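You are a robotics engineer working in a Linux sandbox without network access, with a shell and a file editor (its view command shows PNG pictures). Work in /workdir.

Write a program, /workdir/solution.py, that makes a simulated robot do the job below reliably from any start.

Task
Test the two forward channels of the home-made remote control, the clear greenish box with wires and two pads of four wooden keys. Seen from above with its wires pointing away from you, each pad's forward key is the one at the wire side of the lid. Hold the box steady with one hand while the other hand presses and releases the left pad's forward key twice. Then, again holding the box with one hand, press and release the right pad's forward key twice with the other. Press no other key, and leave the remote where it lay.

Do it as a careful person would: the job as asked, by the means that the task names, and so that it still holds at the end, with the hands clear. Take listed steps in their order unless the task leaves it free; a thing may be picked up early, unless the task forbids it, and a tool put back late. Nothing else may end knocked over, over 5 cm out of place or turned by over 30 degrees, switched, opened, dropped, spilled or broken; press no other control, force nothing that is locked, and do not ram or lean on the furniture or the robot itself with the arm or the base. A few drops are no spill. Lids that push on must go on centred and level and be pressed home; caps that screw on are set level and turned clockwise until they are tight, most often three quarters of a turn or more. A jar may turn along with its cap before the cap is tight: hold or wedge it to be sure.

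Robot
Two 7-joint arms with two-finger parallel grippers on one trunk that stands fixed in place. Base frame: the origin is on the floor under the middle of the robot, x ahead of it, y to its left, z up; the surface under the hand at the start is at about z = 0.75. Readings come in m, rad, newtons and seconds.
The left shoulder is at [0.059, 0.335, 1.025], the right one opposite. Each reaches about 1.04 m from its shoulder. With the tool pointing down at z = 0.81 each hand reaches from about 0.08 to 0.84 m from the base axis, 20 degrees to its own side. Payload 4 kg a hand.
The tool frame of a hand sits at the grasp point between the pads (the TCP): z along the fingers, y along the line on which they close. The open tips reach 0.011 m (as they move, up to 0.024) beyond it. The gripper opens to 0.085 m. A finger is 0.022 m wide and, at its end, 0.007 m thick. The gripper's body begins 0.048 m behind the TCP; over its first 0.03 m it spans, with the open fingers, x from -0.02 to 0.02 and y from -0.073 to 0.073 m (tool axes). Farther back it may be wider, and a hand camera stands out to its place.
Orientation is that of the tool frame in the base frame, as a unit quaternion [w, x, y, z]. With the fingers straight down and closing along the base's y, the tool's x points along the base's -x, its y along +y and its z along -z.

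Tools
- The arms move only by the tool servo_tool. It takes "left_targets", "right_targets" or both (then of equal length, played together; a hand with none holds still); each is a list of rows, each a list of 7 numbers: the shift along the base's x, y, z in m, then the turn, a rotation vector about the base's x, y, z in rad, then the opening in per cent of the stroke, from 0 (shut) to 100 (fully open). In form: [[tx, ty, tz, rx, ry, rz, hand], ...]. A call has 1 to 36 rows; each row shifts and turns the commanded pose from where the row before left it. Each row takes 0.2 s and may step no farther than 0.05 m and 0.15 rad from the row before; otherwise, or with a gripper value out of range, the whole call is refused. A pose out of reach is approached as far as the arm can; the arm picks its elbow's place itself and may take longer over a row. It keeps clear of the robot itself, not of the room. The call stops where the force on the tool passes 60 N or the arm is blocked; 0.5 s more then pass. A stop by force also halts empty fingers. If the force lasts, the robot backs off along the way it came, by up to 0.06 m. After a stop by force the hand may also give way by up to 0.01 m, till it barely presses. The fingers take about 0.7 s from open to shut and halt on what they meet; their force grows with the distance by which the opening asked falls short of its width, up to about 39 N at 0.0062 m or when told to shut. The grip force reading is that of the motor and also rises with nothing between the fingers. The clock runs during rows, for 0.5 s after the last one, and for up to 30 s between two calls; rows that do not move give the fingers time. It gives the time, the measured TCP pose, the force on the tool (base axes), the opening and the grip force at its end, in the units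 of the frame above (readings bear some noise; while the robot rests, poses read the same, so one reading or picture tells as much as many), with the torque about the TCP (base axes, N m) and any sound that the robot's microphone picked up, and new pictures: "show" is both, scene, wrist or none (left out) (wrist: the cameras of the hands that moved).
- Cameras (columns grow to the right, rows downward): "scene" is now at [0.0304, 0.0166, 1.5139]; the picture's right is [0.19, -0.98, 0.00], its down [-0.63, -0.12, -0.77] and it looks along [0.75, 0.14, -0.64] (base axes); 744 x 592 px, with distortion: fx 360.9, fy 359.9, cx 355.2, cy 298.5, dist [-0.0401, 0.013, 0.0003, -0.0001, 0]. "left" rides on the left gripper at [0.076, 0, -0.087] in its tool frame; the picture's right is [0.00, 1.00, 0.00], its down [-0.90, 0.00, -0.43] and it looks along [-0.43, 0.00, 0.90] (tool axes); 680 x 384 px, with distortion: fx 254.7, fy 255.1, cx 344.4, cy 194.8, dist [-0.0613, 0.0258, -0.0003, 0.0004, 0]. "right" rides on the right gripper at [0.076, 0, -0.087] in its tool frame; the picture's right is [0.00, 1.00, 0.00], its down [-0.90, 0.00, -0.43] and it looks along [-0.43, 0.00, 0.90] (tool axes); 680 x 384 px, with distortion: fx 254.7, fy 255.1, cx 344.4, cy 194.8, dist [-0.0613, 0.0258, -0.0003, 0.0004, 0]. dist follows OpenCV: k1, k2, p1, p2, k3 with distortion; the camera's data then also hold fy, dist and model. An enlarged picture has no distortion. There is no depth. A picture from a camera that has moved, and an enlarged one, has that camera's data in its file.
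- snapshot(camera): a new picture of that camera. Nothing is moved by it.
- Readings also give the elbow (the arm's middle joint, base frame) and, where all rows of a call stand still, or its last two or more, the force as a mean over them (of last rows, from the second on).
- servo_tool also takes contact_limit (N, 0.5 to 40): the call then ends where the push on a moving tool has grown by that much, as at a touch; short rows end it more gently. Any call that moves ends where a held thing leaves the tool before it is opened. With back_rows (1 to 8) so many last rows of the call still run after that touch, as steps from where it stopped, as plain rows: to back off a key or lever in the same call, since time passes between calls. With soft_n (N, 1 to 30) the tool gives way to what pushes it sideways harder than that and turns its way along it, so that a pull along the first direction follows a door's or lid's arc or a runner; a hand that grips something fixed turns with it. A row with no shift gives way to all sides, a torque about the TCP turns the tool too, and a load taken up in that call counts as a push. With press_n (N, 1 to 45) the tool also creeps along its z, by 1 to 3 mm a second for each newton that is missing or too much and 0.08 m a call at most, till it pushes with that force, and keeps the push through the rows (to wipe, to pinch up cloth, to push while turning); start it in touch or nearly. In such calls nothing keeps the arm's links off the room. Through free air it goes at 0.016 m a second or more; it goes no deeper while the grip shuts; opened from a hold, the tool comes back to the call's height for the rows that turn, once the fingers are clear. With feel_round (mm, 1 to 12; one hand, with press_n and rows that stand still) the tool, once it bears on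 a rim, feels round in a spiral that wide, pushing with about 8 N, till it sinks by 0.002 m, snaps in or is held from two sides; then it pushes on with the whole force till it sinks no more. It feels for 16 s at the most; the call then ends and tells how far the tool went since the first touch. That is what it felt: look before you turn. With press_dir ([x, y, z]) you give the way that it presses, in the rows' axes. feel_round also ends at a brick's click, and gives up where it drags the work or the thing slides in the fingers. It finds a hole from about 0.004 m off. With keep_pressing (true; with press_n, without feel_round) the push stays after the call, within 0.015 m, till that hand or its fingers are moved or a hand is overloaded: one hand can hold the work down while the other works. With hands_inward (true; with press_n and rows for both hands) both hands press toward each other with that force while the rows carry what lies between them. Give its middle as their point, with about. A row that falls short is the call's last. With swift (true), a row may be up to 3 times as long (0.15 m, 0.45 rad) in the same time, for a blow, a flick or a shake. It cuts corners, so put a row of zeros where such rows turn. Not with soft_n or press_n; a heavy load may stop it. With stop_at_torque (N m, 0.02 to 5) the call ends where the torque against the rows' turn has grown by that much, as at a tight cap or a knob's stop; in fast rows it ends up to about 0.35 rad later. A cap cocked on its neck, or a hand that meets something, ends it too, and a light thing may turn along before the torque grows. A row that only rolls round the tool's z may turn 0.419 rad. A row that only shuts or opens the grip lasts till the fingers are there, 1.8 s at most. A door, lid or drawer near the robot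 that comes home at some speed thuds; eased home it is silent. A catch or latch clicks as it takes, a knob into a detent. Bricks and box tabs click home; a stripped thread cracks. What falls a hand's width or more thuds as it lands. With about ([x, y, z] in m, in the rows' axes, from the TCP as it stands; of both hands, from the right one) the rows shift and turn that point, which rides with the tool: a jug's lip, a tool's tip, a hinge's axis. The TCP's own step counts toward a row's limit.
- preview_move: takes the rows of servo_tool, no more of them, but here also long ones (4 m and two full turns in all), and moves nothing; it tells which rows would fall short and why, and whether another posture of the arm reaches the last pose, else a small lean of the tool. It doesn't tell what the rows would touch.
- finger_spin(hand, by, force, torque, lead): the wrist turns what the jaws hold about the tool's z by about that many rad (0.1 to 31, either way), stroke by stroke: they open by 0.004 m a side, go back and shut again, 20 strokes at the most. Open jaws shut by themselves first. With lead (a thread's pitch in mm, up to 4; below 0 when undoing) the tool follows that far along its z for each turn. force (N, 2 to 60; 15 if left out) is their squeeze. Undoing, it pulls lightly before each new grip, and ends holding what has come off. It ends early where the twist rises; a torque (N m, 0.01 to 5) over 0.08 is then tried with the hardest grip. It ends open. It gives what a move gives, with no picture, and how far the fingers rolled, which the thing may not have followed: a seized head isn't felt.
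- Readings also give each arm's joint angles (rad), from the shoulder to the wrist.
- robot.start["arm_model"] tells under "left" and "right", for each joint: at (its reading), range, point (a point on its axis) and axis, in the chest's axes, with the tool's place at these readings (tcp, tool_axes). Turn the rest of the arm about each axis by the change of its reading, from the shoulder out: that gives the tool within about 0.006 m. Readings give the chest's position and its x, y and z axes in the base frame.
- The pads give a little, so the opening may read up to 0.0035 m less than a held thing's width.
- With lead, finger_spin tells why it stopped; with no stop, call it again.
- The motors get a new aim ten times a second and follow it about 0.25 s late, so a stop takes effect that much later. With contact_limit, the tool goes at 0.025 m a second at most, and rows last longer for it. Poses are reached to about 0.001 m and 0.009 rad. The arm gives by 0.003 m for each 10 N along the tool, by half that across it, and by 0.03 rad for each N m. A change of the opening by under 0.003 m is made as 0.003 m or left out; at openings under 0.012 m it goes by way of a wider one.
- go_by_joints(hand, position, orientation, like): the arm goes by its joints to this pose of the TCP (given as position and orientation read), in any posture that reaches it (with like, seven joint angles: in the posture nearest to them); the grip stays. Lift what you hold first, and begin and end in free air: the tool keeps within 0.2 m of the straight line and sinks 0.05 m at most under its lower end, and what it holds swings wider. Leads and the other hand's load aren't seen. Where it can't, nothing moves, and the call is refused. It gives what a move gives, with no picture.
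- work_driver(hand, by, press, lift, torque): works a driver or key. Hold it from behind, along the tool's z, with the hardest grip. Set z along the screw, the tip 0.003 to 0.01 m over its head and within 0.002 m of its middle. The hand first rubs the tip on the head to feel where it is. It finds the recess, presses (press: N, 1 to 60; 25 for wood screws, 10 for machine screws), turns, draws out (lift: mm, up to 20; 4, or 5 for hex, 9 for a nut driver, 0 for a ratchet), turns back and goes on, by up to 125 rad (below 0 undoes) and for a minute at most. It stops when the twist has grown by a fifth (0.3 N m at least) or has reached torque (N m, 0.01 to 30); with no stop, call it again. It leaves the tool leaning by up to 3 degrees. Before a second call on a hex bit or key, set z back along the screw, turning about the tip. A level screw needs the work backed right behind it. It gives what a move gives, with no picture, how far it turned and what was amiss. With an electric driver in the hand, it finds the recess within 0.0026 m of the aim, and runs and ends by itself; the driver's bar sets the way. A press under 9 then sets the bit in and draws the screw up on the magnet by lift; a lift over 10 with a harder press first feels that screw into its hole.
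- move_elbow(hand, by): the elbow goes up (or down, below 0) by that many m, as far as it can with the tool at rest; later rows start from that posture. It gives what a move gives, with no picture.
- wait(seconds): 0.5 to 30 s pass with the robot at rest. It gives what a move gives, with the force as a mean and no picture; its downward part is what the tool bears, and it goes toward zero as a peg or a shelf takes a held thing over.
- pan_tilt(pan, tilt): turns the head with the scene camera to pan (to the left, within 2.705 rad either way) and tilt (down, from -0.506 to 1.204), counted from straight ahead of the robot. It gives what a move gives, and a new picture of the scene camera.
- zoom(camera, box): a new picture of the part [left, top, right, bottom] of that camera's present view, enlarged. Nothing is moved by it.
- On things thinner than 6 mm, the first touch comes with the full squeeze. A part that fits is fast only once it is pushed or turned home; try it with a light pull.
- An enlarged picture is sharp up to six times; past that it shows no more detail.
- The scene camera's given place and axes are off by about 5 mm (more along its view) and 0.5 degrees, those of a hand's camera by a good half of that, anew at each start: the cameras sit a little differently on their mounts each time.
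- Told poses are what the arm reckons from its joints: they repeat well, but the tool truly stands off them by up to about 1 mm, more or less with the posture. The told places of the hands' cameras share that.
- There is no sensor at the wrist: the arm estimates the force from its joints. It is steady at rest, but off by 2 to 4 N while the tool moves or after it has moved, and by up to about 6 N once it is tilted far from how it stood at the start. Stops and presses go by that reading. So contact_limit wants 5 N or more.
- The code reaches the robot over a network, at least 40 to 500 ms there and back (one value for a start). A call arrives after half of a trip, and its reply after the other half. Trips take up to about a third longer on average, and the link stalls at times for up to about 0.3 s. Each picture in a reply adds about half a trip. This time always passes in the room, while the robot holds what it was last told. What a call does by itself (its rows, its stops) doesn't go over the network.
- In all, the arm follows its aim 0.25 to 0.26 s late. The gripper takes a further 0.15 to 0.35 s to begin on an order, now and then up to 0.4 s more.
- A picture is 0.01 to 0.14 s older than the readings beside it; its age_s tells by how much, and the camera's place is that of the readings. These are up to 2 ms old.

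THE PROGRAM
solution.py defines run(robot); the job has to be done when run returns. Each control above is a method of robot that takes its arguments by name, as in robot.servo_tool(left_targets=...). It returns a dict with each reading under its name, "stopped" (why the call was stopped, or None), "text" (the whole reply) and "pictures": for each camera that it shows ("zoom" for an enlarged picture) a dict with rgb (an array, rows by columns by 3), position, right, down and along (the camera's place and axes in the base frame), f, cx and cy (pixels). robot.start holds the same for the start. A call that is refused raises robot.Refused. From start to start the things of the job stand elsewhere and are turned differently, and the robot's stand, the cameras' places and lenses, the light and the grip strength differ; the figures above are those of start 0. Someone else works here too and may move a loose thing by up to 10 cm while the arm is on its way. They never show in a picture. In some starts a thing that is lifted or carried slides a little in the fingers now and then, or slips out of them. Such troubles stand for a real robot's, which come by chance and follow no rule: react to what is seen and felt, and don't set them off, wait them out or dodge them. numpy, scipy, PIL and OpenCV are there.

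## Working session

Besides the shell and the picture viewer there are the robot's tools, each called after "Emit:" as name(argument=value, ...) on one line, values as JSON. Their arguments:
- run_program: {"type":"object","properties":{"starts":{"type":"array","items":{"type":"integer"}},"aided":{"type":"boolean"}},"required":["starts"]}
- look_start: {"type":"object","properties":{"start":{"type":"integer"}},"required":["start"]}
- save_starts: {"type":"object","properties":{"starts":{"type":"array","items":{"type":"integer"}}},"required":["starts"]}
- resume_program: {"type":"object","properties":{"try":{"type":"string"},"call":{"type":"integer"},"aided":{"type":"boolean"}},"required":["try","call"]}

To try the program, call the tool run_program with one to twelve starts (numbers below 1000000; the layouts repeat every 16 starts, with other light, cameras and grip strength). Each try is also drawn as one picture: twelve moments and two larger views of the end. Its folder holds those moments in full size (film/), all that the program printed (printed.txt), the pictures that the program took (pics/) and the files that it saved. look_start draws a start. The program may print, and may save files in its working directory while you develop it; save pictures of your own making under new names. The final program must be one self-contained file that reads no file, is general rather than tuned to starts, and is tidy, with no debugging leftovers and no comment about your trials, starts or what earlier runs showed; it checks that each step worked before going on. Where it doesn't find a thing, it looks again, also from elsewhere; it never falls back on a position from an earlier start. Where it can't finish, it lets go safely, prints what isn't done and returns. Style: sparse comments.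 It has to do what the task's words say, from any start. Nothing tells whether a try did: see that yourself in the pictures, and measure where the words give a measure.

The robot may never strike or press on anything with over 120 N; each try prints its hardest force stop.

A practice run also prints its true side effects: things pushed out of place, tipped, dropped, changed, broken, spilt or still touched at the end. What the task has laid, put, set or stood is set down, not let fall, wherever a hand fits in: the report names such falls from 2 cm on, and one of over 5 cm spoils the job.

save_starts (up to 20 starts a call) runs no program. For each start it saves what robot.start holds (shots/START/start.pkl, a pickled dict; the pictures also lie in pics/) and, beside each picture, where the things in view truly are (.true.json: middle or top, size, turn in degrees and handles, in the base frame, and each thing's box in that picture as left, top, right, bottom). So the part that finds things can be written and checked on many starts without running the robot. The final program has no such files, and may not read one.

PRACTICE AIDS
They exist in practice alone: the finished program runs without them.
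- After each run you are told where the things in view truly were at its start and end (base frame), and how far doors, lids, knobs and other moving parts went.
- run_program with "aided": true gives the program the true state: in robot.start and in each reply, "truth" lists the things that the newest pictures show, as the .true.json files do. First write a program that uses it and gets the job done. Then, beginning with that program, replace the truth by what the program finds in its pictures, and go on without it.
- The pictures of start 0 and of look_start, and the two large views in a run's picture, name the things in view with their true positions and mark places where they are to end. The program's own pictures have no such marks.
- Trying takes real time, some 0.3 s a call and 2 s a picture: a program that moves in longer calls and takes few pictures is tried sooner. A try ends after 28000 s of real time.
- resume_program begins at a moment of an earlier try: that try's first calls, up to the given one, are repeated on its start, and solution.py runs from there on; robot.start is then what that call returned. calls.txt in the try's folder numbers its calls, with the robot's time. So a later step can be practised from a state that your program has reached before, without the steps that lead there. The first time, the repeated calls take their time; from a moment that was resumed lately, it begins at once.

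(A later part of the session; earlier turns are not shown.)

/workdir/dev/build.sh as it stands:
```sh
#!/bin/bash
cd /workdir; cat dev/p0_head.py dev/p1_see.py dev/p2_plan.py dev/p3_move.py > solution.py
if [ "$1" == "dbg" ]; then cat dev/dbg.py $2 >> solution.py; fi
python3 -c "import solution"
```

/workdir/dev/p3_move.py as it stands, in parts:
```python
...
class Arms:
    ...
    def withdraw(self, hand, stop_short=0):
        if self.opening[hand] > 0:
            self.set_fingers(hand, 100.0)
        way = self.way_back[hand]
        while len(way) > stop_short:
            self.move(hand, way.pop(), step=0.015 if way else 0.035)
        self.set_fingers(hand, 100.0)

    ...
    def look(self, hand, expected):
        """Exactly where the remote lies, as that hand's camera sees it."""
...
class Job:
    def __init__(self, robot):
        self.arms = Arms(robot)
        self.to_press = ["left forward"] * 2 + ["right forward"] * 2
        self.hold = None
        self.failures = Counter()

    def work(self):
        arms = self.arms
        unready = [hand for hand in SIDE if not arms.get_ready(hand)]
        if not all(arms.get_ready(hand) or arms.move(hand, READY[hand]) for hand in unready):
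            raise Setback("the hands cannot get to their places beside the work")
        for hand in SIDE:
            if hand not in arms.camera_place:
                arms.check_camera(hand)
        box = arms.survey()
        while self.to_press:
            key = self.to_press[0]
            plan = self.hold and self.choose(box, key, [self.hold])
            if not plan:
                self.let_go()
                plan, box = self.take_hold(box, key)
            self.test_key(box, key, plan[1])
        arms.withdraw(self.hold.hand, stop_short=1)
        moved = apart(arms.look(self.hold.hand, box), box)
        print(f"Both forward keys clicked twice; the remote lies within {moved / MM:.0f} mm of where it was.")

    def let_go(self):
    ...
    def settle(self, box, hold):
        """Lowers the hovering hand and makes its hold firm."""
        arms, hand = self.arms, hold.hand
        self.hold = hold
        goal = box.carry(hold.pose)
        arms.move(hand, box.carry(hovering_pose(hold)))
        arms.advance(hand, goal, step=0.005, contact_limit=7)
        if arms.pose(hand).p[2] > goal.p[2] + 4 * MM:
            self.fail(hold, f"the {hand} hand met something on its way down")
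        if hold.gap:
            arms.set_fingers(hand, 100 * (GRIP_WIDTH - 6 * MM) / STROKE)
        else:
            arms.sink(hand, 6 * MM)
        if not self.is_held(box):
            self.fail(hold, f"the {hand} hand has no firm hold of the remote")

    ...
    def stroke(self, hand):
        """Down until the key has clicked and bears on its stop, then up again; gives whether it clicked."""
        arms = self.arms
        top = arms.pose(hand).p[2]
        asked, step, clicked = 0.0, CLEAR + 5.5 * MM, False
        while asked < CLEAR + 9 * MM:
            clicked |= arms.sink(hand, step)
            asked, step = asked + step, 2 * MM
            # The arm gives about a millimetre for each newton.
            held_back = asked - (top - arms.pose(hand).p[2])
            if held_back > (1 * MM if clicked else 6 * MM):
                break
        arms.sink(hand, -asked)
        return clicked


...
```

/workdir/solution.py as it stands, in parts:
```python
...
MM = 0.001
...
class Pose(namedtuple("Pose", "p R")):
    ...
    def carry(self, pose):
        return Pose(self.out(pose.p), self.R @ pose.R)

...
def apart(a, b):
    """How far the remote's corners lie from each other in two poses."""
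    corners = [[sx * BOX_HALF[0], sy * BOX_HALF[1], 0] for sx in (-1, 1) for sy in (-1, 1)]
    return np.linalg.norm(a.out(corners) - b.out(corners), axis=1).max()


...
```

Emit:
run_program(starts=[0,4,1,6,10,12], aided=true)

```text
start 0: the program ran to its end; ended at 146 s after 67 calls; force stops 0; side effects: none; picture: runs/025_start0/film.png
truly, at the start (base frame, m): remote control middle [0.747, -0.103, 0.76], turned 99.0 degrees; left pad forward key middle [0.733, -0.137, 0.775], slid to -0.0 (shut 0.0, open 0.002); right pad forward key middle [0.721, -0.071, 0.775], slid to -0.0 (shut 0.0, open 0.002); green and black wire middle [0.597, -0.075, 0.753]; blue and red wire middle [0.598, -0.074, 0.753]; blue and red wire middle [0.631, -0.087, 0.753]; green and black wire middle [0.633, -0.087, 0.754]; far small motor middle [0.654, -0.105, 0.758], turned -82.0 degrees; far gear motor middle [0.642, -0.087, 0.755], turned -91.0 degrees; near gear motor middle [0.687, -0.02, 0.755], turned -60.0 degrees; near small motor middle [0.694, -0.04, 0.758], turned -78.0 degrees; left pad outer key middle [0.748, -0.149, 0.775], slid to -0.0 (shut 0.0, open 0.002); craft stick offcut middle [0.725, 0.352, 0.751], turned 10.0 degrees; craft stick middle [0.79, 0.235, 0.751], turned -87.0 degrees; left pad inner key middle [0.745, -0.122, 0.775], slid to -0.0 (shut 0.0, open 0.002); left pad reverse key middle [0.759, -0.133, 0.775], slid to -0.0 (shut 0.0, open 0.002)
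truly, at the end (base frame, m): remote control middle [0.748, -0.103, 0.76], turned 99.0 degrees; left pad forward key middle [0.734, -0.137, 0.775], slid to -0.0 (shut 0.0, open 0.002); right pad forward key middle [0.722, -0.072, 0.775], slid to -0.0 (shut 0.0, open 0.002); spare motor middle [0.735, -0.36, 0.758], turned -30.0 degrees; craft stick offcut middle [0.725, 0.352, 0.751], turned 10.0 degrees; spare motor middle [0.74, -0.46, 0.758], turned -110.0 degrees; lithium cell middle [0.776, -0.265, 0.761], turned -89.0 degrees; solder coil middle [0.79, -0.39, 0.754], turned -90.0 degrees; craft stick middle [0.79, 0.316, 0.751], turned -82.0 degrees; cardboard plate middle [0.8, 0.44, 0.751], turned -86.0 degrees; craft stick middle [0.804, 0.289, 0.751], turned -87.0 degrees; cell tray middle [0.8, -0.265, 0.757], turned -90.0 degrees; craft stick middle [0.797, 0.262, 0.751], turned -80.0 degrees; craft stick offcut middle [0.725, 0.55, 0.751], turned -18.0 degrees; craft stick middle [0.79, 0.235, 0.751], turned -87.0 degrees; left pad outer key middle [0.748, -0.15, 0.775], slid to -0.0 (shut 0.0, open 0.002)
truly, parts that move: left pad forward key slides from 0 (shut) to 2 (open) mm: -0 at the start, -0 to 1.5 on the way, -0 at the end; right pad forward key slides from 0 (shut) to 2 (open) mm: -0 at the start, -0 to 1.5 on the way, -0 at the end; left pad outer key slides from 0 (shut) to 2 (open) mm: -0 at the start, -0 to -0 on the way, -0 at the end; left pad inner key slides from 0 (shut) to 2 (open) mm: -0 at the start, -0 to -0 on the way, -0 at the end; left pad reverse key slides from 0 (shut) to 2 (open) mm: -0 at the start, -0 to -0 on the way, -0 at the end; near gear motor flag turns from 0 (shut) to 360 (open) degrees: 0 at the start, 0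 to 2540 on the way, 2540 at the end; near small motor flag turns from 0 (shut) to 360 (open) degrees: -0 at the start, -0 to -0 on the way, -0 at the end; right pad outer key slides from 0 (shut) to 2 (open) mm: -0 at the start, -0 to -0 on the way, -0 at the end
mode far
Both forward keys clicked twice; the remote lies within 1 mm of where it was.

start 4: the program ran to its end; ended at 120 s after 67 calls; force stops 0; side effects: none; picture: runs/025_start4/film.png
truly, at the start (base frame, m): remote control middle [0.711, -0.048, 0.76], turned 26.0 degrees; left pad forward key middle [0.674, -0.045, 0.775], slid to -0.0 (shut 0.0, open 0.002); left pad outer key middle [0.666, -0.062, 0.775], slid to -0.0 (shut 0.0, open 0.002); left pad reverse key middle [0.685, -0.069, 0.775], slid to -0.0 (shut 0.0, open 0.002); left pad inner key middle [0.692, -0.051, 0.775], slid to -0.0 (shut 0.0, open 0.002); spare motor middle [0.735, -0.31, 0.758], turned -30.0 degrees; remote control lid middle [0.711, -0.05, 0.77], turned to -0.0 degrees (shut 0.0, open 125.0); lithium cell middle [0.721, -0.067, 0.759], turned 26.0 degrees; lithium cell middle [0.776, -0.215, 0.761], turned -89.0 degrees; green and black wire middle [0.693, 0.104, 0.753]; blue and red wire middle [0.694, 0.103, 0.753]; right pad inner key middle [0.728, -0.032, 0.775], slid to -0.0 (shut 0.0, open 0.002); right pad reverse key middle [0.744, -0.039, 0.775], slid to -0.0 (shut 0.0, open 0.002); blue and red wire middle [0.692, 0.067, 0.753]; green and black wire middle [0.693, 0.065, 0.754]; spare motor middle [0.74, -0.41, 0.758], turned -110.0 degrees
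truly, at the end (base frame, m): remote control middle [0.711, -0.047, 0.76], turned 26.0 degrees; left pad forward key middle [0.674, -0.044, 0.775], slid to -0.0 (shut 0.0, open 0.002); right pad forward key middle [0.733, -0.014, 0.775], slid to -0.0 (shut 0.0, open 0.002); craft stick offcut middle [0.725, 0.402, 0.751], turned 10.0 degrees; spare motor middle [0.735, -0.31, 0.758], turned -30.0 degrees; spare motor middle [0.74, -0.41, 0.758], turned -110.0 degrees; solder coil middle [0.79, -0.34, 0.754], turned -90.0 degrees; craft stick middle [0.79, 0.366, 0.751], turned -82.0 degrees; craft stick middle [0.797, 0.312, 0.751], turned -80.0 degrees; craft stick middle [0.79, 0.285, 0.751], turned -87.0 degrees; craft stick middle [0.804, 0.339, 0.751], turned -87.0 degrees; lithium cell middle [0.776, -0.215, 0.761], turned -89.0 degrees; cardboard plate middle [0.8, 0.49, 0.751], turned -86.0 degrees; cell tray middle [0.8, -0.215, 0.757], turned -90.0 degrees; pliers middle [0.755, -0.582, 0.756], turned -78.0 degrees; green and black wire middle [0.693, 0.104, 0.753]
truly, parts that move: left pad forward key slides from 0 (shut) to 2 (open) mm: -0 at the start, -0 to 1.5 on the way, -0 at the end; left pad outer key slides from 0 (shut) to 2 (open) mm: -0 at the start, -0 to -0 on the way, -0 at the end; left pad reverse key slides from 0 (shut) to 2 (open) mm: -0 at the start, -0 to -0 on the way, -0 at the end; left pad inner key slides from 0 (shut) to 2 (open) mm: -0 at the start, -0 to -0 on the way, -0 at the end; remote control lid turns from 0 (shut) to 125 (open) degrees: -0 at the start, -0 to -0 on the way, -0 at the end; right pad inner key slides from 0 (shut) to 2 (open) mm: -0 at the start, -0 to -0 on the way, -0 at the end; right pad reverse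 key slides from 0 (shut) to 2 (open) mm: -0 at the start, -0 to -0 on the way, -0 at the end; right pad forward key slides from 0 (shut) to 2 (open) mm: -0 at the start, -0 to 1.5 on the way, -0 at the end
mode far2
Both forward keys clicked twice; the remote lies within 1 mm of where it was.

start 1: the program ran to its end; ended at 157 s after 66 calls; force stops 0; side effects: none; picture: runs/025_start1/film.png
truly, at the start (base frame, m): remote control middle [0.738, -0.174, 0.76], turned 165.0 degrees; left pad forward key middle [0.763, -0.201, 0.775], slid to -0.0 (shut 0.0, open 0.002); right pad forward key middle [0.699, -0.185, 0.775], slid to -0.0 (shut 0.0, open 0.002); green and black wire middle [0.651, -0.3, 0.753]; blue and red wire middle [0.651, -0.298, 0.753]; blue and red wire middle [0.676, -0.273, 0.753]; green and black wire middle [0.677, -0.271, 0.754]; far gear motor middle [0.681, -0.263, 0.755], turned -25.0 degrees; near gear motor middle [0.638, -0.195, 0.755], turned 6.0 degrees; far gear motor flag middle [0.69, -0.243, 0.755], turned to -0.0 degrees (shut 0.0, open 360.0); far small motor middle [0.702, -0.26, 0.758], turned -16.0 degrees; spare motor middle [0.735, -0.41, 0.758], turned -30.0 degrees; near small motor middle [0.659, -0.197, 0.758], turned -12.0 degrees; near small motor flag middle [0.66, -0.192, 0.758], turned to -0.0 degrees (shut 0.0, open 360.0); near gear motor flag middle [0.636, -0.173, 0.755], turned to 0.0 degrees (shut 0.0, open 360.0); right pad outer key middle [0.691, -0.168, 0.775], slid to -0.0 (shut 0.0, open 0.002)
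truly, at the end (base frame, m): remote control middle [0.739, -0.174, 0.76], turned 165.0 degrees; left pad forward key middle [0.765, -0.201, 0.775], slid to -0.0 (shut 0.0, open 0.002); right pad forward key middle [0.7, -0.185, 0.775], slid to -0.0 (shut 0.0, open 0.002); green and black wire middle [0.652, -0.3, 0.753]; blue and red wire middle [0.651, -0.298, 0.753]; blue and red wire middle [0.676, -0.273, 0.753]; green and black wire middle [0.677, -0.271, 0.754]; far gear motor middle [0.681, -0.263, 0.755], turned -25.0 degrees; far small motor middle [0.702, -0.26, 0.758], turned -16.0 degrees; far small motor flag middle [0.703, -0.255, 0.758], turned to -0.0 degrees (shut 0.0, open 360.0); spare motor middle [0.735, -0.41, 0.758], turned -30.0 degrees; far gear motor flag middle [0.691, -0.243, 0.755], turned to 2692.5 degrees (shut 0.0, open 360.0); craft stick offcut middle [0.725, 0.302, 0.751], turned 10.0 degrees; near gear motor middle [0.638, -0.195, 0.755], turned 6.0 degrees; near small motor middle [0.659, -0.197, 0.758], turned -12.0 degrees; near small motor flag middle [0.66, -0.192, 0.758], turned to -0.0 degrees (shut 0.0, open 360.0)
truly, parts that move: left pad forward key slides from 0 (shut) to 2 (open) mm: -0 at the start, -0 to 1.5 on the way, -0 at the end; right pad forward key slides from 0 (shut) to 2 (open) mm: -0 at the start, -0 to 1.5 on the way, -0 at the end; far gear motor flag turns from 0 (shut) to 360 (open) degrees: -0 at the start, -0 to 2692.5 on the way, 2692.5 at the end; near small motor flag turns from 0 (shut) to 360 (open) degrees: -0 at the start, -0 to -0 on the way, -0 at the end; near gear motor flag turns from 0 (shut) to 360 (open) degrees: 0 at the start, 0 to 3929.2 on the way, 3929.2 at the end; right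 pad outer key slides from 0 (shut) to 2 (open) mm: -0 at the start, -0 to -0 on the way, -0 at the end; far small motor flag turns from 0 (shut) to 360 (open) degrees: -0 at the start, -0 to -0 on the way, -0 at the end; right pad reverse key slides from 0 (shut) to 2 (open) mm: -0 at the start, -0 to -0 on the way, -0 at the end
mode lid
Both forward keys clicked twice; the remote lies within 2 mm of where it was.

start 6: the program ran to its end; ended at 128 s after 66 calls; force stops 0; side effects: none; picture: runs/025_start6/film.png
truly, at the start (base frame, m): remote control middle [0.722, -0.104, 0.76], turned 22.0 degrees; left pad forward key middle [0.685, -0.098, 0.775], slid to -0.0 (shut 0.0, open 0.002); green and black wire middle [0.714, 0.048, 0.753]; blue and red wire middle [0.715, 0.048, 0.753]; blue and red wire middle [0.711, 0.012, 0.753]; green and black wire middle [0.711, 0.01, 0.754]; far small motor middle [0.698, -0.014, 0.758], turned -159.0 degrees; far gear motor middle [0.713, 0.001, 0.755], turned -167.0 degrees; left pad outer key middle [0.677, -0.115, 0.775], slid to -0.0 (shut 0.0, open 0.002); left pad inner key middle [0.703, -0.106, 0.775], slid to -0.0 (shut 0.0, open 0.002); left pad reverse key middle [0.695, -0.123, 0.775], slid to -0.0 (shut 0.0, open 0.002); right pad inner key middle [0.74, -0.089, 0.775], slid to -0.0 (shut 0.0, open 0.002); remote control lid middle [0.722, -0.106, 0.77], turned to -0.0 degrees (shut 0.0, open 125.0); near small motor middle [0.771, -0.038, 0.758], turned -155.0 degrees; right pad outer key middle [0.763, -0.08, 0.775], slid to -0.0 (shut 0.0, open 0.002); craft stick middle [0.79, 0.235, 0.751], turned -87.0 degrees
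truly, at the end (base frame, m): remote control middle [0.723, -0.104, 0.76], turned 23.0 degrees; left pad forward key middle [0.686, -0.098, 0.775], slid to -0.0 (shut 0.0, open 0.002); right pad forward key middle [0.747, -0.072, 0.775], slid to -0.0 (shut 0.0, open 0.002); spare motor middle [0.735, -0.36, 0.758], turned -30.0 degrees; craft stick offcut middle [0.725, 0.352, 0.751], turned 10.0 degrees; wire snippet middle [0.715, -0.419, 0.751], turned -20.0 degrees; spare motor middle [0.74, -0.46, 0.758], turned -110.0 degrees; wire snippet middle [0.76, -0.33, 0.751], turned -70.0 degrees; lithium cell middle [0.776, -0.265, 0.761], turned -89.0 degrees; solder coil middle [0.79, -0.39, 0.754], turned -90.0 degrees; craft stick middle [0.79, 0.316, 0.751], turned -82.0 degrees; cardboard plate middle [0.8, 0.44, 0.751], turned -86.0 degrees; craft stick middle [0.804, 0.289, 0.751], turned -87.0 degrees; cell tray middle [0.8, -0.265, 0.757], turned -90.0 degrees; craft stick middle [0.797, 0.262, 0.751], turned -80.0 degrees; craft stick offcut middle [0.725, 0.55, 0.751], turned -18.0 degrees
truly, parts that move: left pad forward key slides from 0 (shut) to 2 (open) mm: -0 at the start, -0 to 1.5 on the way, -0 at the end; left pad outer key slides from 0 (shut) to 2 (open) mm: -0 at the start, -0 to -0 on the way, -0 at the end; left pad inner key slides from 0 (shut) to 2 (open) mm: -0 at the start, -0 to -0 on the way, -0 at the end; left pad reverse key slides from 0 (shut) to 2 (open) mm: -0 at the start, -0 to -0 on the way, -0 at the end; right pad inner key slides from 0 (shut) to 2 (open) mm: -0 at the start, -0 to -0 on the way, -0 at the end; remote control lid turns from 0 (shut) to 125 (open) degrees: -0 at the start, -0 to -0 on the way, -0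 at the end; right pad outer key slides from 0 (shut) to 2 (open) mm: -0 at the start, -0 to -0 on the way, -0 at the end; right pad forward key slides from 0 (shut) to 2 (open) mm: -0 at the start, -0 to 1.5 on the way, -0 at the end
mode lid
Both forward keys clicked twice; the remote lies within 1 mm of where it was.

start 10: the program ran to its end; ended at 133 s after 60 calls; force stops 0; side effects: none; picture: runs/025_start10/film.png
truly, at the start (base frame, m): remote control middle [0.802, -0.008, 0.76], turned -65.0 degrees; left pad forward key middle [0.806, 0.029, 0.775], slid to -0.0 (shut 0.0, open 0.002); right pad forward key middle [0.835, -0.031, 0.775], slid to -0.0 (shut 0.0, open 0.002); craft stick offcut middle [0.825, 0.352, 0.751], turned 10.0 degrees; left pad outer key middle [0.789, 0.037, 0.775], slid to -0.0 (shut 0.0, open 0.002); left pad reverse key middle [0.782, 0.018, 0.775], slid to -0.0 (shut 0.0, open 0.002); left pad inner key middle [0.799, 0.011, 0.775], slid to -0.0 (shut 0.0, open 0.002); craft stick middle [0.89, 0.235, 0.751], turned -87.0 degrees; craft stick middle [0.897, 0.262, 0.751], turned -80.0 degrees; craft stick middle [0.89, 0.316, 0.751], turned -82.0 degrees; remote control lid middle [0.8, -0.008, 0.77], turned to -0.0 degrees (shut 0.0, open 125.0); lithium cell middle [0.782, -0.017, 0.759], turned -65.0 degrees; craft stick middle [0.904, 0.289, 0.751], turned -87.0 degrees; right pad inner key middle [0.818, -0.025, 0.775], slid to -0.0 (shut 0.0, open 0.002); right pad reverse key middle [0.81, -0.042, 0.775], slid to -0.0 (shut 0.0, open 0.002); right pad outer key middle [0.828, -0.048, 0.775], slid to -0.0 (shut 0.0, open 0.002)
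truly, at the end (base frame, m): remote control middle [0.804, -0.008, 0.76], turned -65.0 degrees; left pad forward key middle [0.807, 0.029, 0.775], slid to -0.0 (shut 0.0, open 0.002); right pad forward key middle [0.837, -0.031, 0.775], slid to -0.0 (shut 0.0, open 0.002); spare motor middle [0.835, -0.361, 0.758], turned -30.0 degrees; spare motor middle [0.84, -0.46, 0.758], turned -110.0 degrees; wire snippet middle [0.826, -0.525, 0.751], turned -120.0 degrees; lithium cell middle [0.876, -0.265, 0.761], turned -89.0 degrees; solder coil middle [0.89, -0.39, 0.754], turned -90.0 degrees; craft stick middle [0.89, 0.316, 0.751], turned -82.0 degrees; cardboard plate middle [0.9, 0.44, 0.751], turned -86.0 degrees; cell tray middle [0.9, -0.265, 0.757], turned -90.0 degrees; craft stick middle [0.904, 0.289, 0.751], turned -87.0 degrees; craft stick middle [0.897, 0.262, 0.751], turned -80.0 degrees; craft stick middle [0.89, 0.235, 0.751], turned -87.0 degrees; lithium cell middle [0.924, -0.265, 0.761], turned -89.0 degrees; left pad outer key middle [0.79, 0.037, 0.775], slid to -0.0 (shut 0.0, open 0.002)
truly, parts that move: left pad forward key slides from 0 (shut) to 2 (open) mm: -0 at the start, -0 to 1.5 on the way, -0 at the end; right pad forward key slides from 0 (shut) to 2 (open) mm: -0 at the start, -0 to 1.5 on the way, -0 at the end; left pad outer key slides from 0 (shut) to 2 (open) mm: -0 at the start, -0 to -0 on the way, -0 at the end; left pad reverse key slides from 0 (shut) to 2 (open) mm: -0 at the start, -0 to -0 on the way, -0 at the end; left pad inner key slides from 0 (shut) to 2 (open) mm: -0 at the start, -0 to -0 on the way, -0 at the end; remote control lid turns from 0 (shut) to 125 (open) degrees: -0 at the start, -0 to -0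 on the way, -0 at the end; right pad inner key slides from 0 (shut) to 2 (open) mm: -0 at the start, -0 to -0 on the way, -0 at the end; right pad reverse key slides from 0 (shut) to 2 (open) mm: -0 at the start, -0 to -0 on the way, -0 at the end
mode lid
Both forward keys clicked twice; the remote lies within 2 mm of where it was.

start 12: the program ran to its end; ended at 128 s after 102 calls; force stops 0; side effects: none; picture: runs/025_start12/film.png
truly, at the start (base frame, m): remote control middle [0.779, -0.067, 0.76], turned 32.0 degrees; left pad forward key middle [0.741, -0.067, 0.775], slid to -0.0 (shut 0.0, open 0.002); right pad forward key middle [0.798, -0.031, 0.775], slid to -0.0 (shut 0.0, open 0.002); spare motor middle [0.785, -0.361, 0.758], turned -30.0 degrees; spare motor middle [0.79, -0.46, 0.758], turned -110.0 degrees; lithium cell middle [0.826, -0.265, 0.761], turned -89.0 degrees; solder coil middle [0.84, -0.39, 0.754], turned -90.0 degrees; left pad outer key middle [0.736, -0.086, 0.775], slid to -0.0 (shut 0.0, open 0.002); cell tray middle [0.85, -0.265, 0.757], turned -90.0 degrees; left pad reverse key middle [0.755, -0.09, 0.775], slid to -0.0 (shut 0.0, open 0.002); lithium cell middle [0.874, -0.265, 0.761], turned -89.0 degrees; left pad inner key middle [0.76, -0.072, 0.775], slid to -0.0 (shut 0.0, open 0.002); remote control lid middle [0.779, -0.069, 0.77], turned to -0.0 degrees (shut 0.0, open 125.0); lithium cell middle [0.79, -0.086, 0.759], turned 32.0 degrees; brass tip cleaner middle [0.925, -0.365, 0.761], turned -90.0 degrees; right pad inner key middle [0.794, -0.05, 0.775], slid to -0.0 (shut 0.0, open 0.002)
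truly, at the end (base frame, m): remote control middle [0.779, -0.067, 0.76], turned 32.0 degrees; left pad forward key middle [0.741, -0.067, 0.775], slid to -0.0 (shut 0.0, open 0.002); right pad forward key middle [0.798, -0.031, 0.775], slid to -0.0 (shut 0.0, open 0.002); craft stick offcut middle [0.775, 0.352, 0.751], turned 10.0 degrees; spare motor middle [0.785, -0.361, 0.758], turned -30.0 degrees; spare motor middle [0.79, -0.46, 0.758], turned -110.0 degrees; lithium cell middle [0.826, -0.265, 0.761], turned -89.0 degrees; wire snippet middle [0.776, -0.525, 0.751], turned -120.0 degrees; solder coil middle [0.84, -0.39, 0.754], turned -90.0 degrees; craft stick middle [0.84, 0.316, 0.751], turned -82.0 degrees; craft stick offcut middle [0.775, 0.55, 0.751], turned -18.0 degrees; cardboard plate middle [0.85, 0.44, 0.751], turned -86.0 degrees; craft stick middle [0.854, 0.289, 0.751], turned -87.0 degrees; cell tray middle [0.85, -0.265, 0.757], turned -90.0 degrees; craft stick middle [0.847, 0.262, 0.751], turned -80.0 degrees; wire snippet middle [0.829, -0.505, 0.751], turned 35.0 degrees
truly, parts that move: left pad forward key slides from 0 (shut) to 2 (open) mm: -0 at the start, -0 to -0 on the way, -0 at the end; right pad forward key slides from 0 (shut) to 2 (open) mm: -0 at the start, -0 to -0 on the way, -0 at the end; left pad outer key slides from 0 (shut) to 2 (open) mm: -0 at the start, -0 to -0 on the way, -0 at the end; left pad reverse key slides from 0 (shut) to 2 (open) mm: -0 at the start, -0 to -0 on the way, -0 at the end; left pad inner key slides from 0 (shut) to 2 (open) mm: -0 at the start, -0 to -0 on the way, -0 at the end; remote control lid turns from 0 (shut) to 125 (open) degrees: -0 at the start, -0 to -0 on the way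, -0 at the end; right pad inner key slides from 0 (shut) to 2 (open) mm: -0 at the start, -0 to -0 on the way, -0 at the end
mode blind
Setback: the remote is nowhere to be seen
Setback: the remote is nowhere to be seen
Setback: the remote is nowhere to be seen
Setback: the remote is nowhere to be seen
Setback: the remote is nowhere to be seen
Setback: the remote is nowhere to be seen
Not done: still to be pressed: left forward, left forward, right forward, right forward
```

```bash
cd /workdir; python3 dev/sumlog.py runs/025_start{0,4,1,6,10}; grep -h "sink<settle" runs/025_start*/log.txt | cut -c1-200; grep -h "sink<stroke" runs/025_start{0,1,6,10}/log.txt | cut -d' ' -f3-21 | cut -c1-150 | awk 'NR%4==1'
```

```text
== runs/025_start0 mode far | Both forward keys clicked twice; the remote lies within 1 mm of where it was.
  looks l 1.1 0.5 0. 0.2 a1.0 | l 0.4 0.1 -0.6 0.1 a0.94 | l 0.6 -0. -0.6 0.1 a1.0 | r 1.1 1.6 1.9 -0.1 a1.0 | r 1.6 0.8 1.3 -0.1 a1.0 | l 0.3 0.5 -0.8 -0.1 a0.95
  strokes 800.7/6.0N** 809.9/1.4N 800.7/6.2N** 809.6/1.1N 800.7/5.7N** 809.3/0.6N 800.6/5.7N** 808.7/0.5N
   cal 76.2 2. -88.9 | cal 76.7 0.5 -90.4 | survey 8.9 -7.6 0. -0.4 | left forward grip l122,38,0 r242,50,30 50.1 | left forward grip l99,38,0 r219,50,30 50.1 | GRIP op 0.0715 30.4 F 1.1 -3.3 -0.2 | right forward grip l99,38,0 r229,57,50 10.9
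== runs/025_start4 mode far2 | Both forward keys clicked twice; the remote lies within 1 mm of where it was.
  looks r -0.8 -0.3 -0.4 0.2 a0.98 | r 0.1 0.3 -0.2 0.2 a0.98 | r -0. 0.1 -0.3 0.2 a0.97 | l -0.8 1.5 -0.7 -0.1 a1.0 | l -0.1 1.2 -0.9 0. a1.0 | r -0.4 -0.1 -0.5 0.1 a0.98
  strokes 800.2/6.8N** 807.1/-0.1N 800.4/5.7N** 807.4/-2.2N 800.1/4.1N** 806.2/-2.0N 800.2/5.0N** 806.5/-1.5N
   cal 73.2 -0.6 -86.9 | cal 74.5 -0.2 -85.1 | survey -1.1 -0.6 0. -0.2 | left forward grip r229,38,0 l109,50,-30 9.2 | left forward grip r206,38,0 l86,50,-30 9.2 | GRIP op 0.0699 18.1 F 0.7 0.1 -0.1 | right forward grip r206,38,0 l136,50,30 35.1
== runs/025_start1 mode lid | Both forward keys clicked twice; the remote lies within 2 mm of where it was.
  looks l 1.5 0.7 -0. -0.4 a1.0 | l 1.4 0.9 -0.2 -0.4 a1.0 | r 0.4 0.2 -0.3 0.1 a1.0 | r -0.6 -0.1 0.6 0.1 a0.97 | l 0.5 1.1 -0.2 -0.6 a1.0
  strokes 800.1/6.1N** 807.7/-0.2N 800.1/5.6N** 807.2/-0.4N 798.1/3.8N** 806.2/1.0N 798.0/3.7N** 807.0/0.0N
   cal 76. 0.3 -90.5 | cal 78.4 0.7 -87.3 | survey 4.5 6. 0. -0.7 | None | left forward 0.0 l104,35,0 r184,50,30 43.3 | left forward 0.0 l105,35,0 r185,50,30 43.3 | right forward 0.0 l105,35,0 r175,50,70 28.4
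== runs/025_start6 mode lid | Both forward keys clicked twice; the remote lies within 1 mm of where it was.
  looks r -0.7 -0.2 -1. 0.3 a1.0 | r -0.4 -0.4 -0.9 0.3 a0.97 | l 0.2 0.4 -0.1 -0.9 a1.0 | l -0. 0.9 -0.2 -0.5 a0.94 | r -0.3 -0.1 -0.9 -0.5 a0.98
  strokes 799.8/5.5N** 806.6/-2.5N 799.8/5.6N** 807.2/-1.1N 797.1/2.8N** 805.8/-1.1N 797.3/1.6N** 805.5/-1.2N
   cal 75. -3.6 -85.6 | cal 74.2 2.1 -83.4 | survey 0.7 6.5 0. 0.1 | None | left forward 0.0 r242,35,0 l142,50,30 31.8 | right forward 0.0 r242,35,0 l172,50,-70 27.6
== runs/025_start10 mode lid | Both forward keys clicked twice; the remote lies within 2 mm of where it was.
  looks r -0.1 -0.4 -1.7 0.3 a1.0 | l -1. 0.2 0.1 0.5 a1.0 | l 1.2 -1.2 1.1 0.3 a0.98 | r -0.1 -0.9 -1.3 0.7 a1.0
  strokes 801.6/5.9N** 807.8/-2.3N 801.6/4.9N** 808.2/-1.4N 798.3/4.5N** 807.5/-1.6N 798.4/4.7N** 806.7/-1.4N
   cal 77.2 -1.1 -93.2 | cal 75.6 0.6 -86.1 | survey -3. 2.5 0. 0.2 | None | left forward 0.0 r235,35,0 l155,65,30 49.5 | right forward 0.0 r235,35,0 l135,50,-70 30.1
27 t59.3 sink<settle<take_hold l [0.7076, -0.1264, 0.7941] F [-0.6, 2.9, 7.9] Fo [0.5, -1.0, 0.1] op 0.0 31.4 0.0 J [-0.   1.4 -1.   1.1  0.1  0.4  1.2]  
21 t44.0 sink<settle<take_hold r [0.7854, -0.0612, 0.7936] F [-4.3, -0.1, 8.8] Fo [-0.6, -0.6, -1.4] op 0.0 20.0 0.2 J [-0.3  1.3 -0.9  1.3  0.   0.2  1.2]  
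27 t46.4 sink<settle<take_hold r [0.7578, -0.1292, 0.7941] F [-0.9, -1.8, 8.1] Fo [-4.8, -0.6, 0.4] op 0.0 13.0 0.1 J [-0.5  1.4 -1.   1.3 -0.   0.4  1.4]  
sink<stroke<test_key r [0.7276, -0.1413, 0.8007] F [0.4, 1.5, 6.0] Fo [1.6, -3.1, -0.8] op 0.0 30.7 30.3 J [-0.2
sink<stroke<test_key r [0.7221, -0.0763, 0.8007] F [0.0, 1.3, 5.7] Fo [2.5, -3.7, -0.4] op 0.0 31.2 30.4 J [
sink<stroke<test_key r [0.7581, -0.2021, 0.8001] F [-0.1, -0.6, 6.1] Fo [1.8, 1.0, 7.2] op 0.0 29.3 30.9 J [
sink<stroke<test_key r [0.6913, -0.1926, 0.7981] F [-1.0, -2.0, 3.8] Fo [1.8, 1.1, 7.2] op 0.0 33.3 30.8 J [
sink<stroke<test_key l [0.6811, -0.0936, 0.7998] F [-3.6, 1.1, 5.5] Fo [1.1, -1.1, 7.6] op 0.0 18.8 12.8 J [
sink<stroke<test_key l [0.7397, -0.0609, 0.7971] F [-2.6, 1.9, 2.8] Fo [1.3, -1.0, 7.6] op 0.0 17.9 13.0 J [
sink<stroke<test_key l [0.8076, 0.0296, 0.8016] F [-1.8, -0.2, 5.9] Fo [-0.4, 1.9, 7.7] op 0.0 16.1 19.9 J [
sink<stroke<test_key l [0.8375, -0.0204, 0.7983] F [-2.0, -1.4, 4.5] Fo [-0.7, 1.5, 7.7] op 0.0 24.0 20.2 J [
```

```bash
cd /workdir; python3 - <<'E'
p='dev/p3_move.py'
s=open(p).read()
s=s.replace('''            # The arm gives about a millimetre for each newton.
''','''            # The springy arm falls behind its rows once the finger bears on something.
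''')
s=s.replace('''        self.hold = None
        self.failures = Counter()
''','''        self.hold = None
        self.first_place = None
        self.failures = Counter()
''')
s=s.replace('''        moved = apart(arms.look(self.hold.hand, box), box)
        print(f"Both forward keys clicked twice; the remote lies within {moved / MM:.0f} mm of where it was.")
''','''        print("Both forward keys have clicked twice.")
        moved = apart(arms.look(self.hold.hand, box), self.first_place)
        print(f"{'Not done: the' if moved > 0.02 else 'The'} remote lies {moved / MM:.0f} mm from where it lay.")
''')
s=s.replace('''        self.hold = hold
        goal = box.carry(hold.pose)
''','''        self.hold = hold
        self.first_place = self.first_place or box
        goal = box.carry(hold.pose)
''')
s=s.replace('''        arms.withdraw(self.hold.hand, stop_short=1)
        print("Both forward keys have clicked twice.")
''','''        print("Both forward keys have clicked twice.")
        arms.withdraw(self.hold.hand, stop_short=1)
''')
open(p,'w').write(s)
E
dev/build.sh; python3 -m pyflakes solution.py 2>&1 | head; wc solution.py; awk 'length>120' solution.py; python3 - <<'E'
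import ast,re
s=open('/workdir/solution.py').read();t=ast.parse(s)
names=set()
for n in ast.walk(t):
    if isinstance(n,(ast.FunctionDef,ast.ClassDef)): names.add(n.name)
    if isinstance(n,ast.Name) and isinstance(n.ctx,ast.Store): names.add(n.id)
    if isinstance(n,ast.alias): names.add(n.asname or n.name)
print([n for n in names if len(re.findall(r'\b'+n+r'\b',s))<2])
print(re.findall(r'truth|open\(|pickle',s))
E
grep -n "#" solution.py; grep -n -B3 -A3 "^# -----" solution.py | head -40
```

```text
python3.13: No module named pyflakes
  721  4053 33113 solution.py
['run']
[]
16:# The remote's own frame: x along the box, y toward the wires, z up from the table.
36:# The light strips on the open finger pads, in the tool frame; they show how a hand camera really sits.
81:# ---------------------------------------------------------------- seeing
239:        # The pads look much alike after a half turn; the keys' shapes and the blue cell tell the ways apart.
252:# ---------------------------------------------------------------- planning, in the remote's frame
326:# Room that a plan needs, and room beyond which more is no better.
375:    # A little toward the wires, where the key has no neighbours.
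414:# ---------------------------------------------------------------- moving
452:        # Rows count in tenths of a millimetre; rounding the running sum keeps the total right.
564:# ---------------------------------------------------------------- the job
703:            # The springy arm falls behind its rows once the finger bears on something.
78-    return np.linalg.norm(a.out(corners) - b.out(corners), axis=1).max()
79-
80-
81:# ---------------------------------------------------------------- seeing
82-
83-def project(pic, points):
84-    d = np.asarray(points) - pic["position"]
--
249-
250-
251-
252:# ---------------------------------------------------------------- planning, in the remote's frame
253-
254-def lean(azimuth, elevation, roll=0):
255-    """Tool axes of a hand whose wrist lies that way from its tips, camera on top, then rolled (degrees)."""
--
411-            and hand_gap(hold, between(view, hovering_pose(press), 20), SHUT_HAND) > ROOM["hands"][0])
412-
413-
414:# ---------------------------------------------------------------- moving
415-
416-READY = {hand: Pose(np.array([0.58, 0.36 * side, 0.98]), lean(180, 65)) for hand, side in SIDE.items()}
417-ELBOW_UP = [0.0, 0.4, 0.0, 1.9, 0.0, 0.5, 0.0]
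--
561-        raise Setback(f"the {hand} camera does not show the remote where it was")
562-
563-
564:# ---------------------------------------------------------------- the job
565-
566-class Job:
567-    def __init__(self, robot):
```

```bash
cd /workdir; python3 - <<'E'
p='dev/p1_see.py'
s=open(p).read().rstrip('\n')+'\n'
open(p,'w').write(s)
E
dev/build.sh; sed -n 246,253p solution.py; ls runs/025_start0; sed -n 34,42p runs/025_start0/calls.txt | cut -c1-300
```

```text
        if best_score > 1:
            break
    return best


# ---------------------------------------------------------------- planning, in the remote's frame

def lean(azimuth, elevation, roll=0):
calls.txt
film
film.png
keep.pkl
log.txt
pics
printed.txt
solution.py
34 62.8 s servo_tool
35 67.7 s servo_tool
36 69.0 s servo_tool
37 73.5 s servo_tool
38 76.3 s servo_tool
39 80.8 s servo_tool
40 83.5 s servo_tool
41 84.6 s servo_tool
42 86.9 s servo_tool
```

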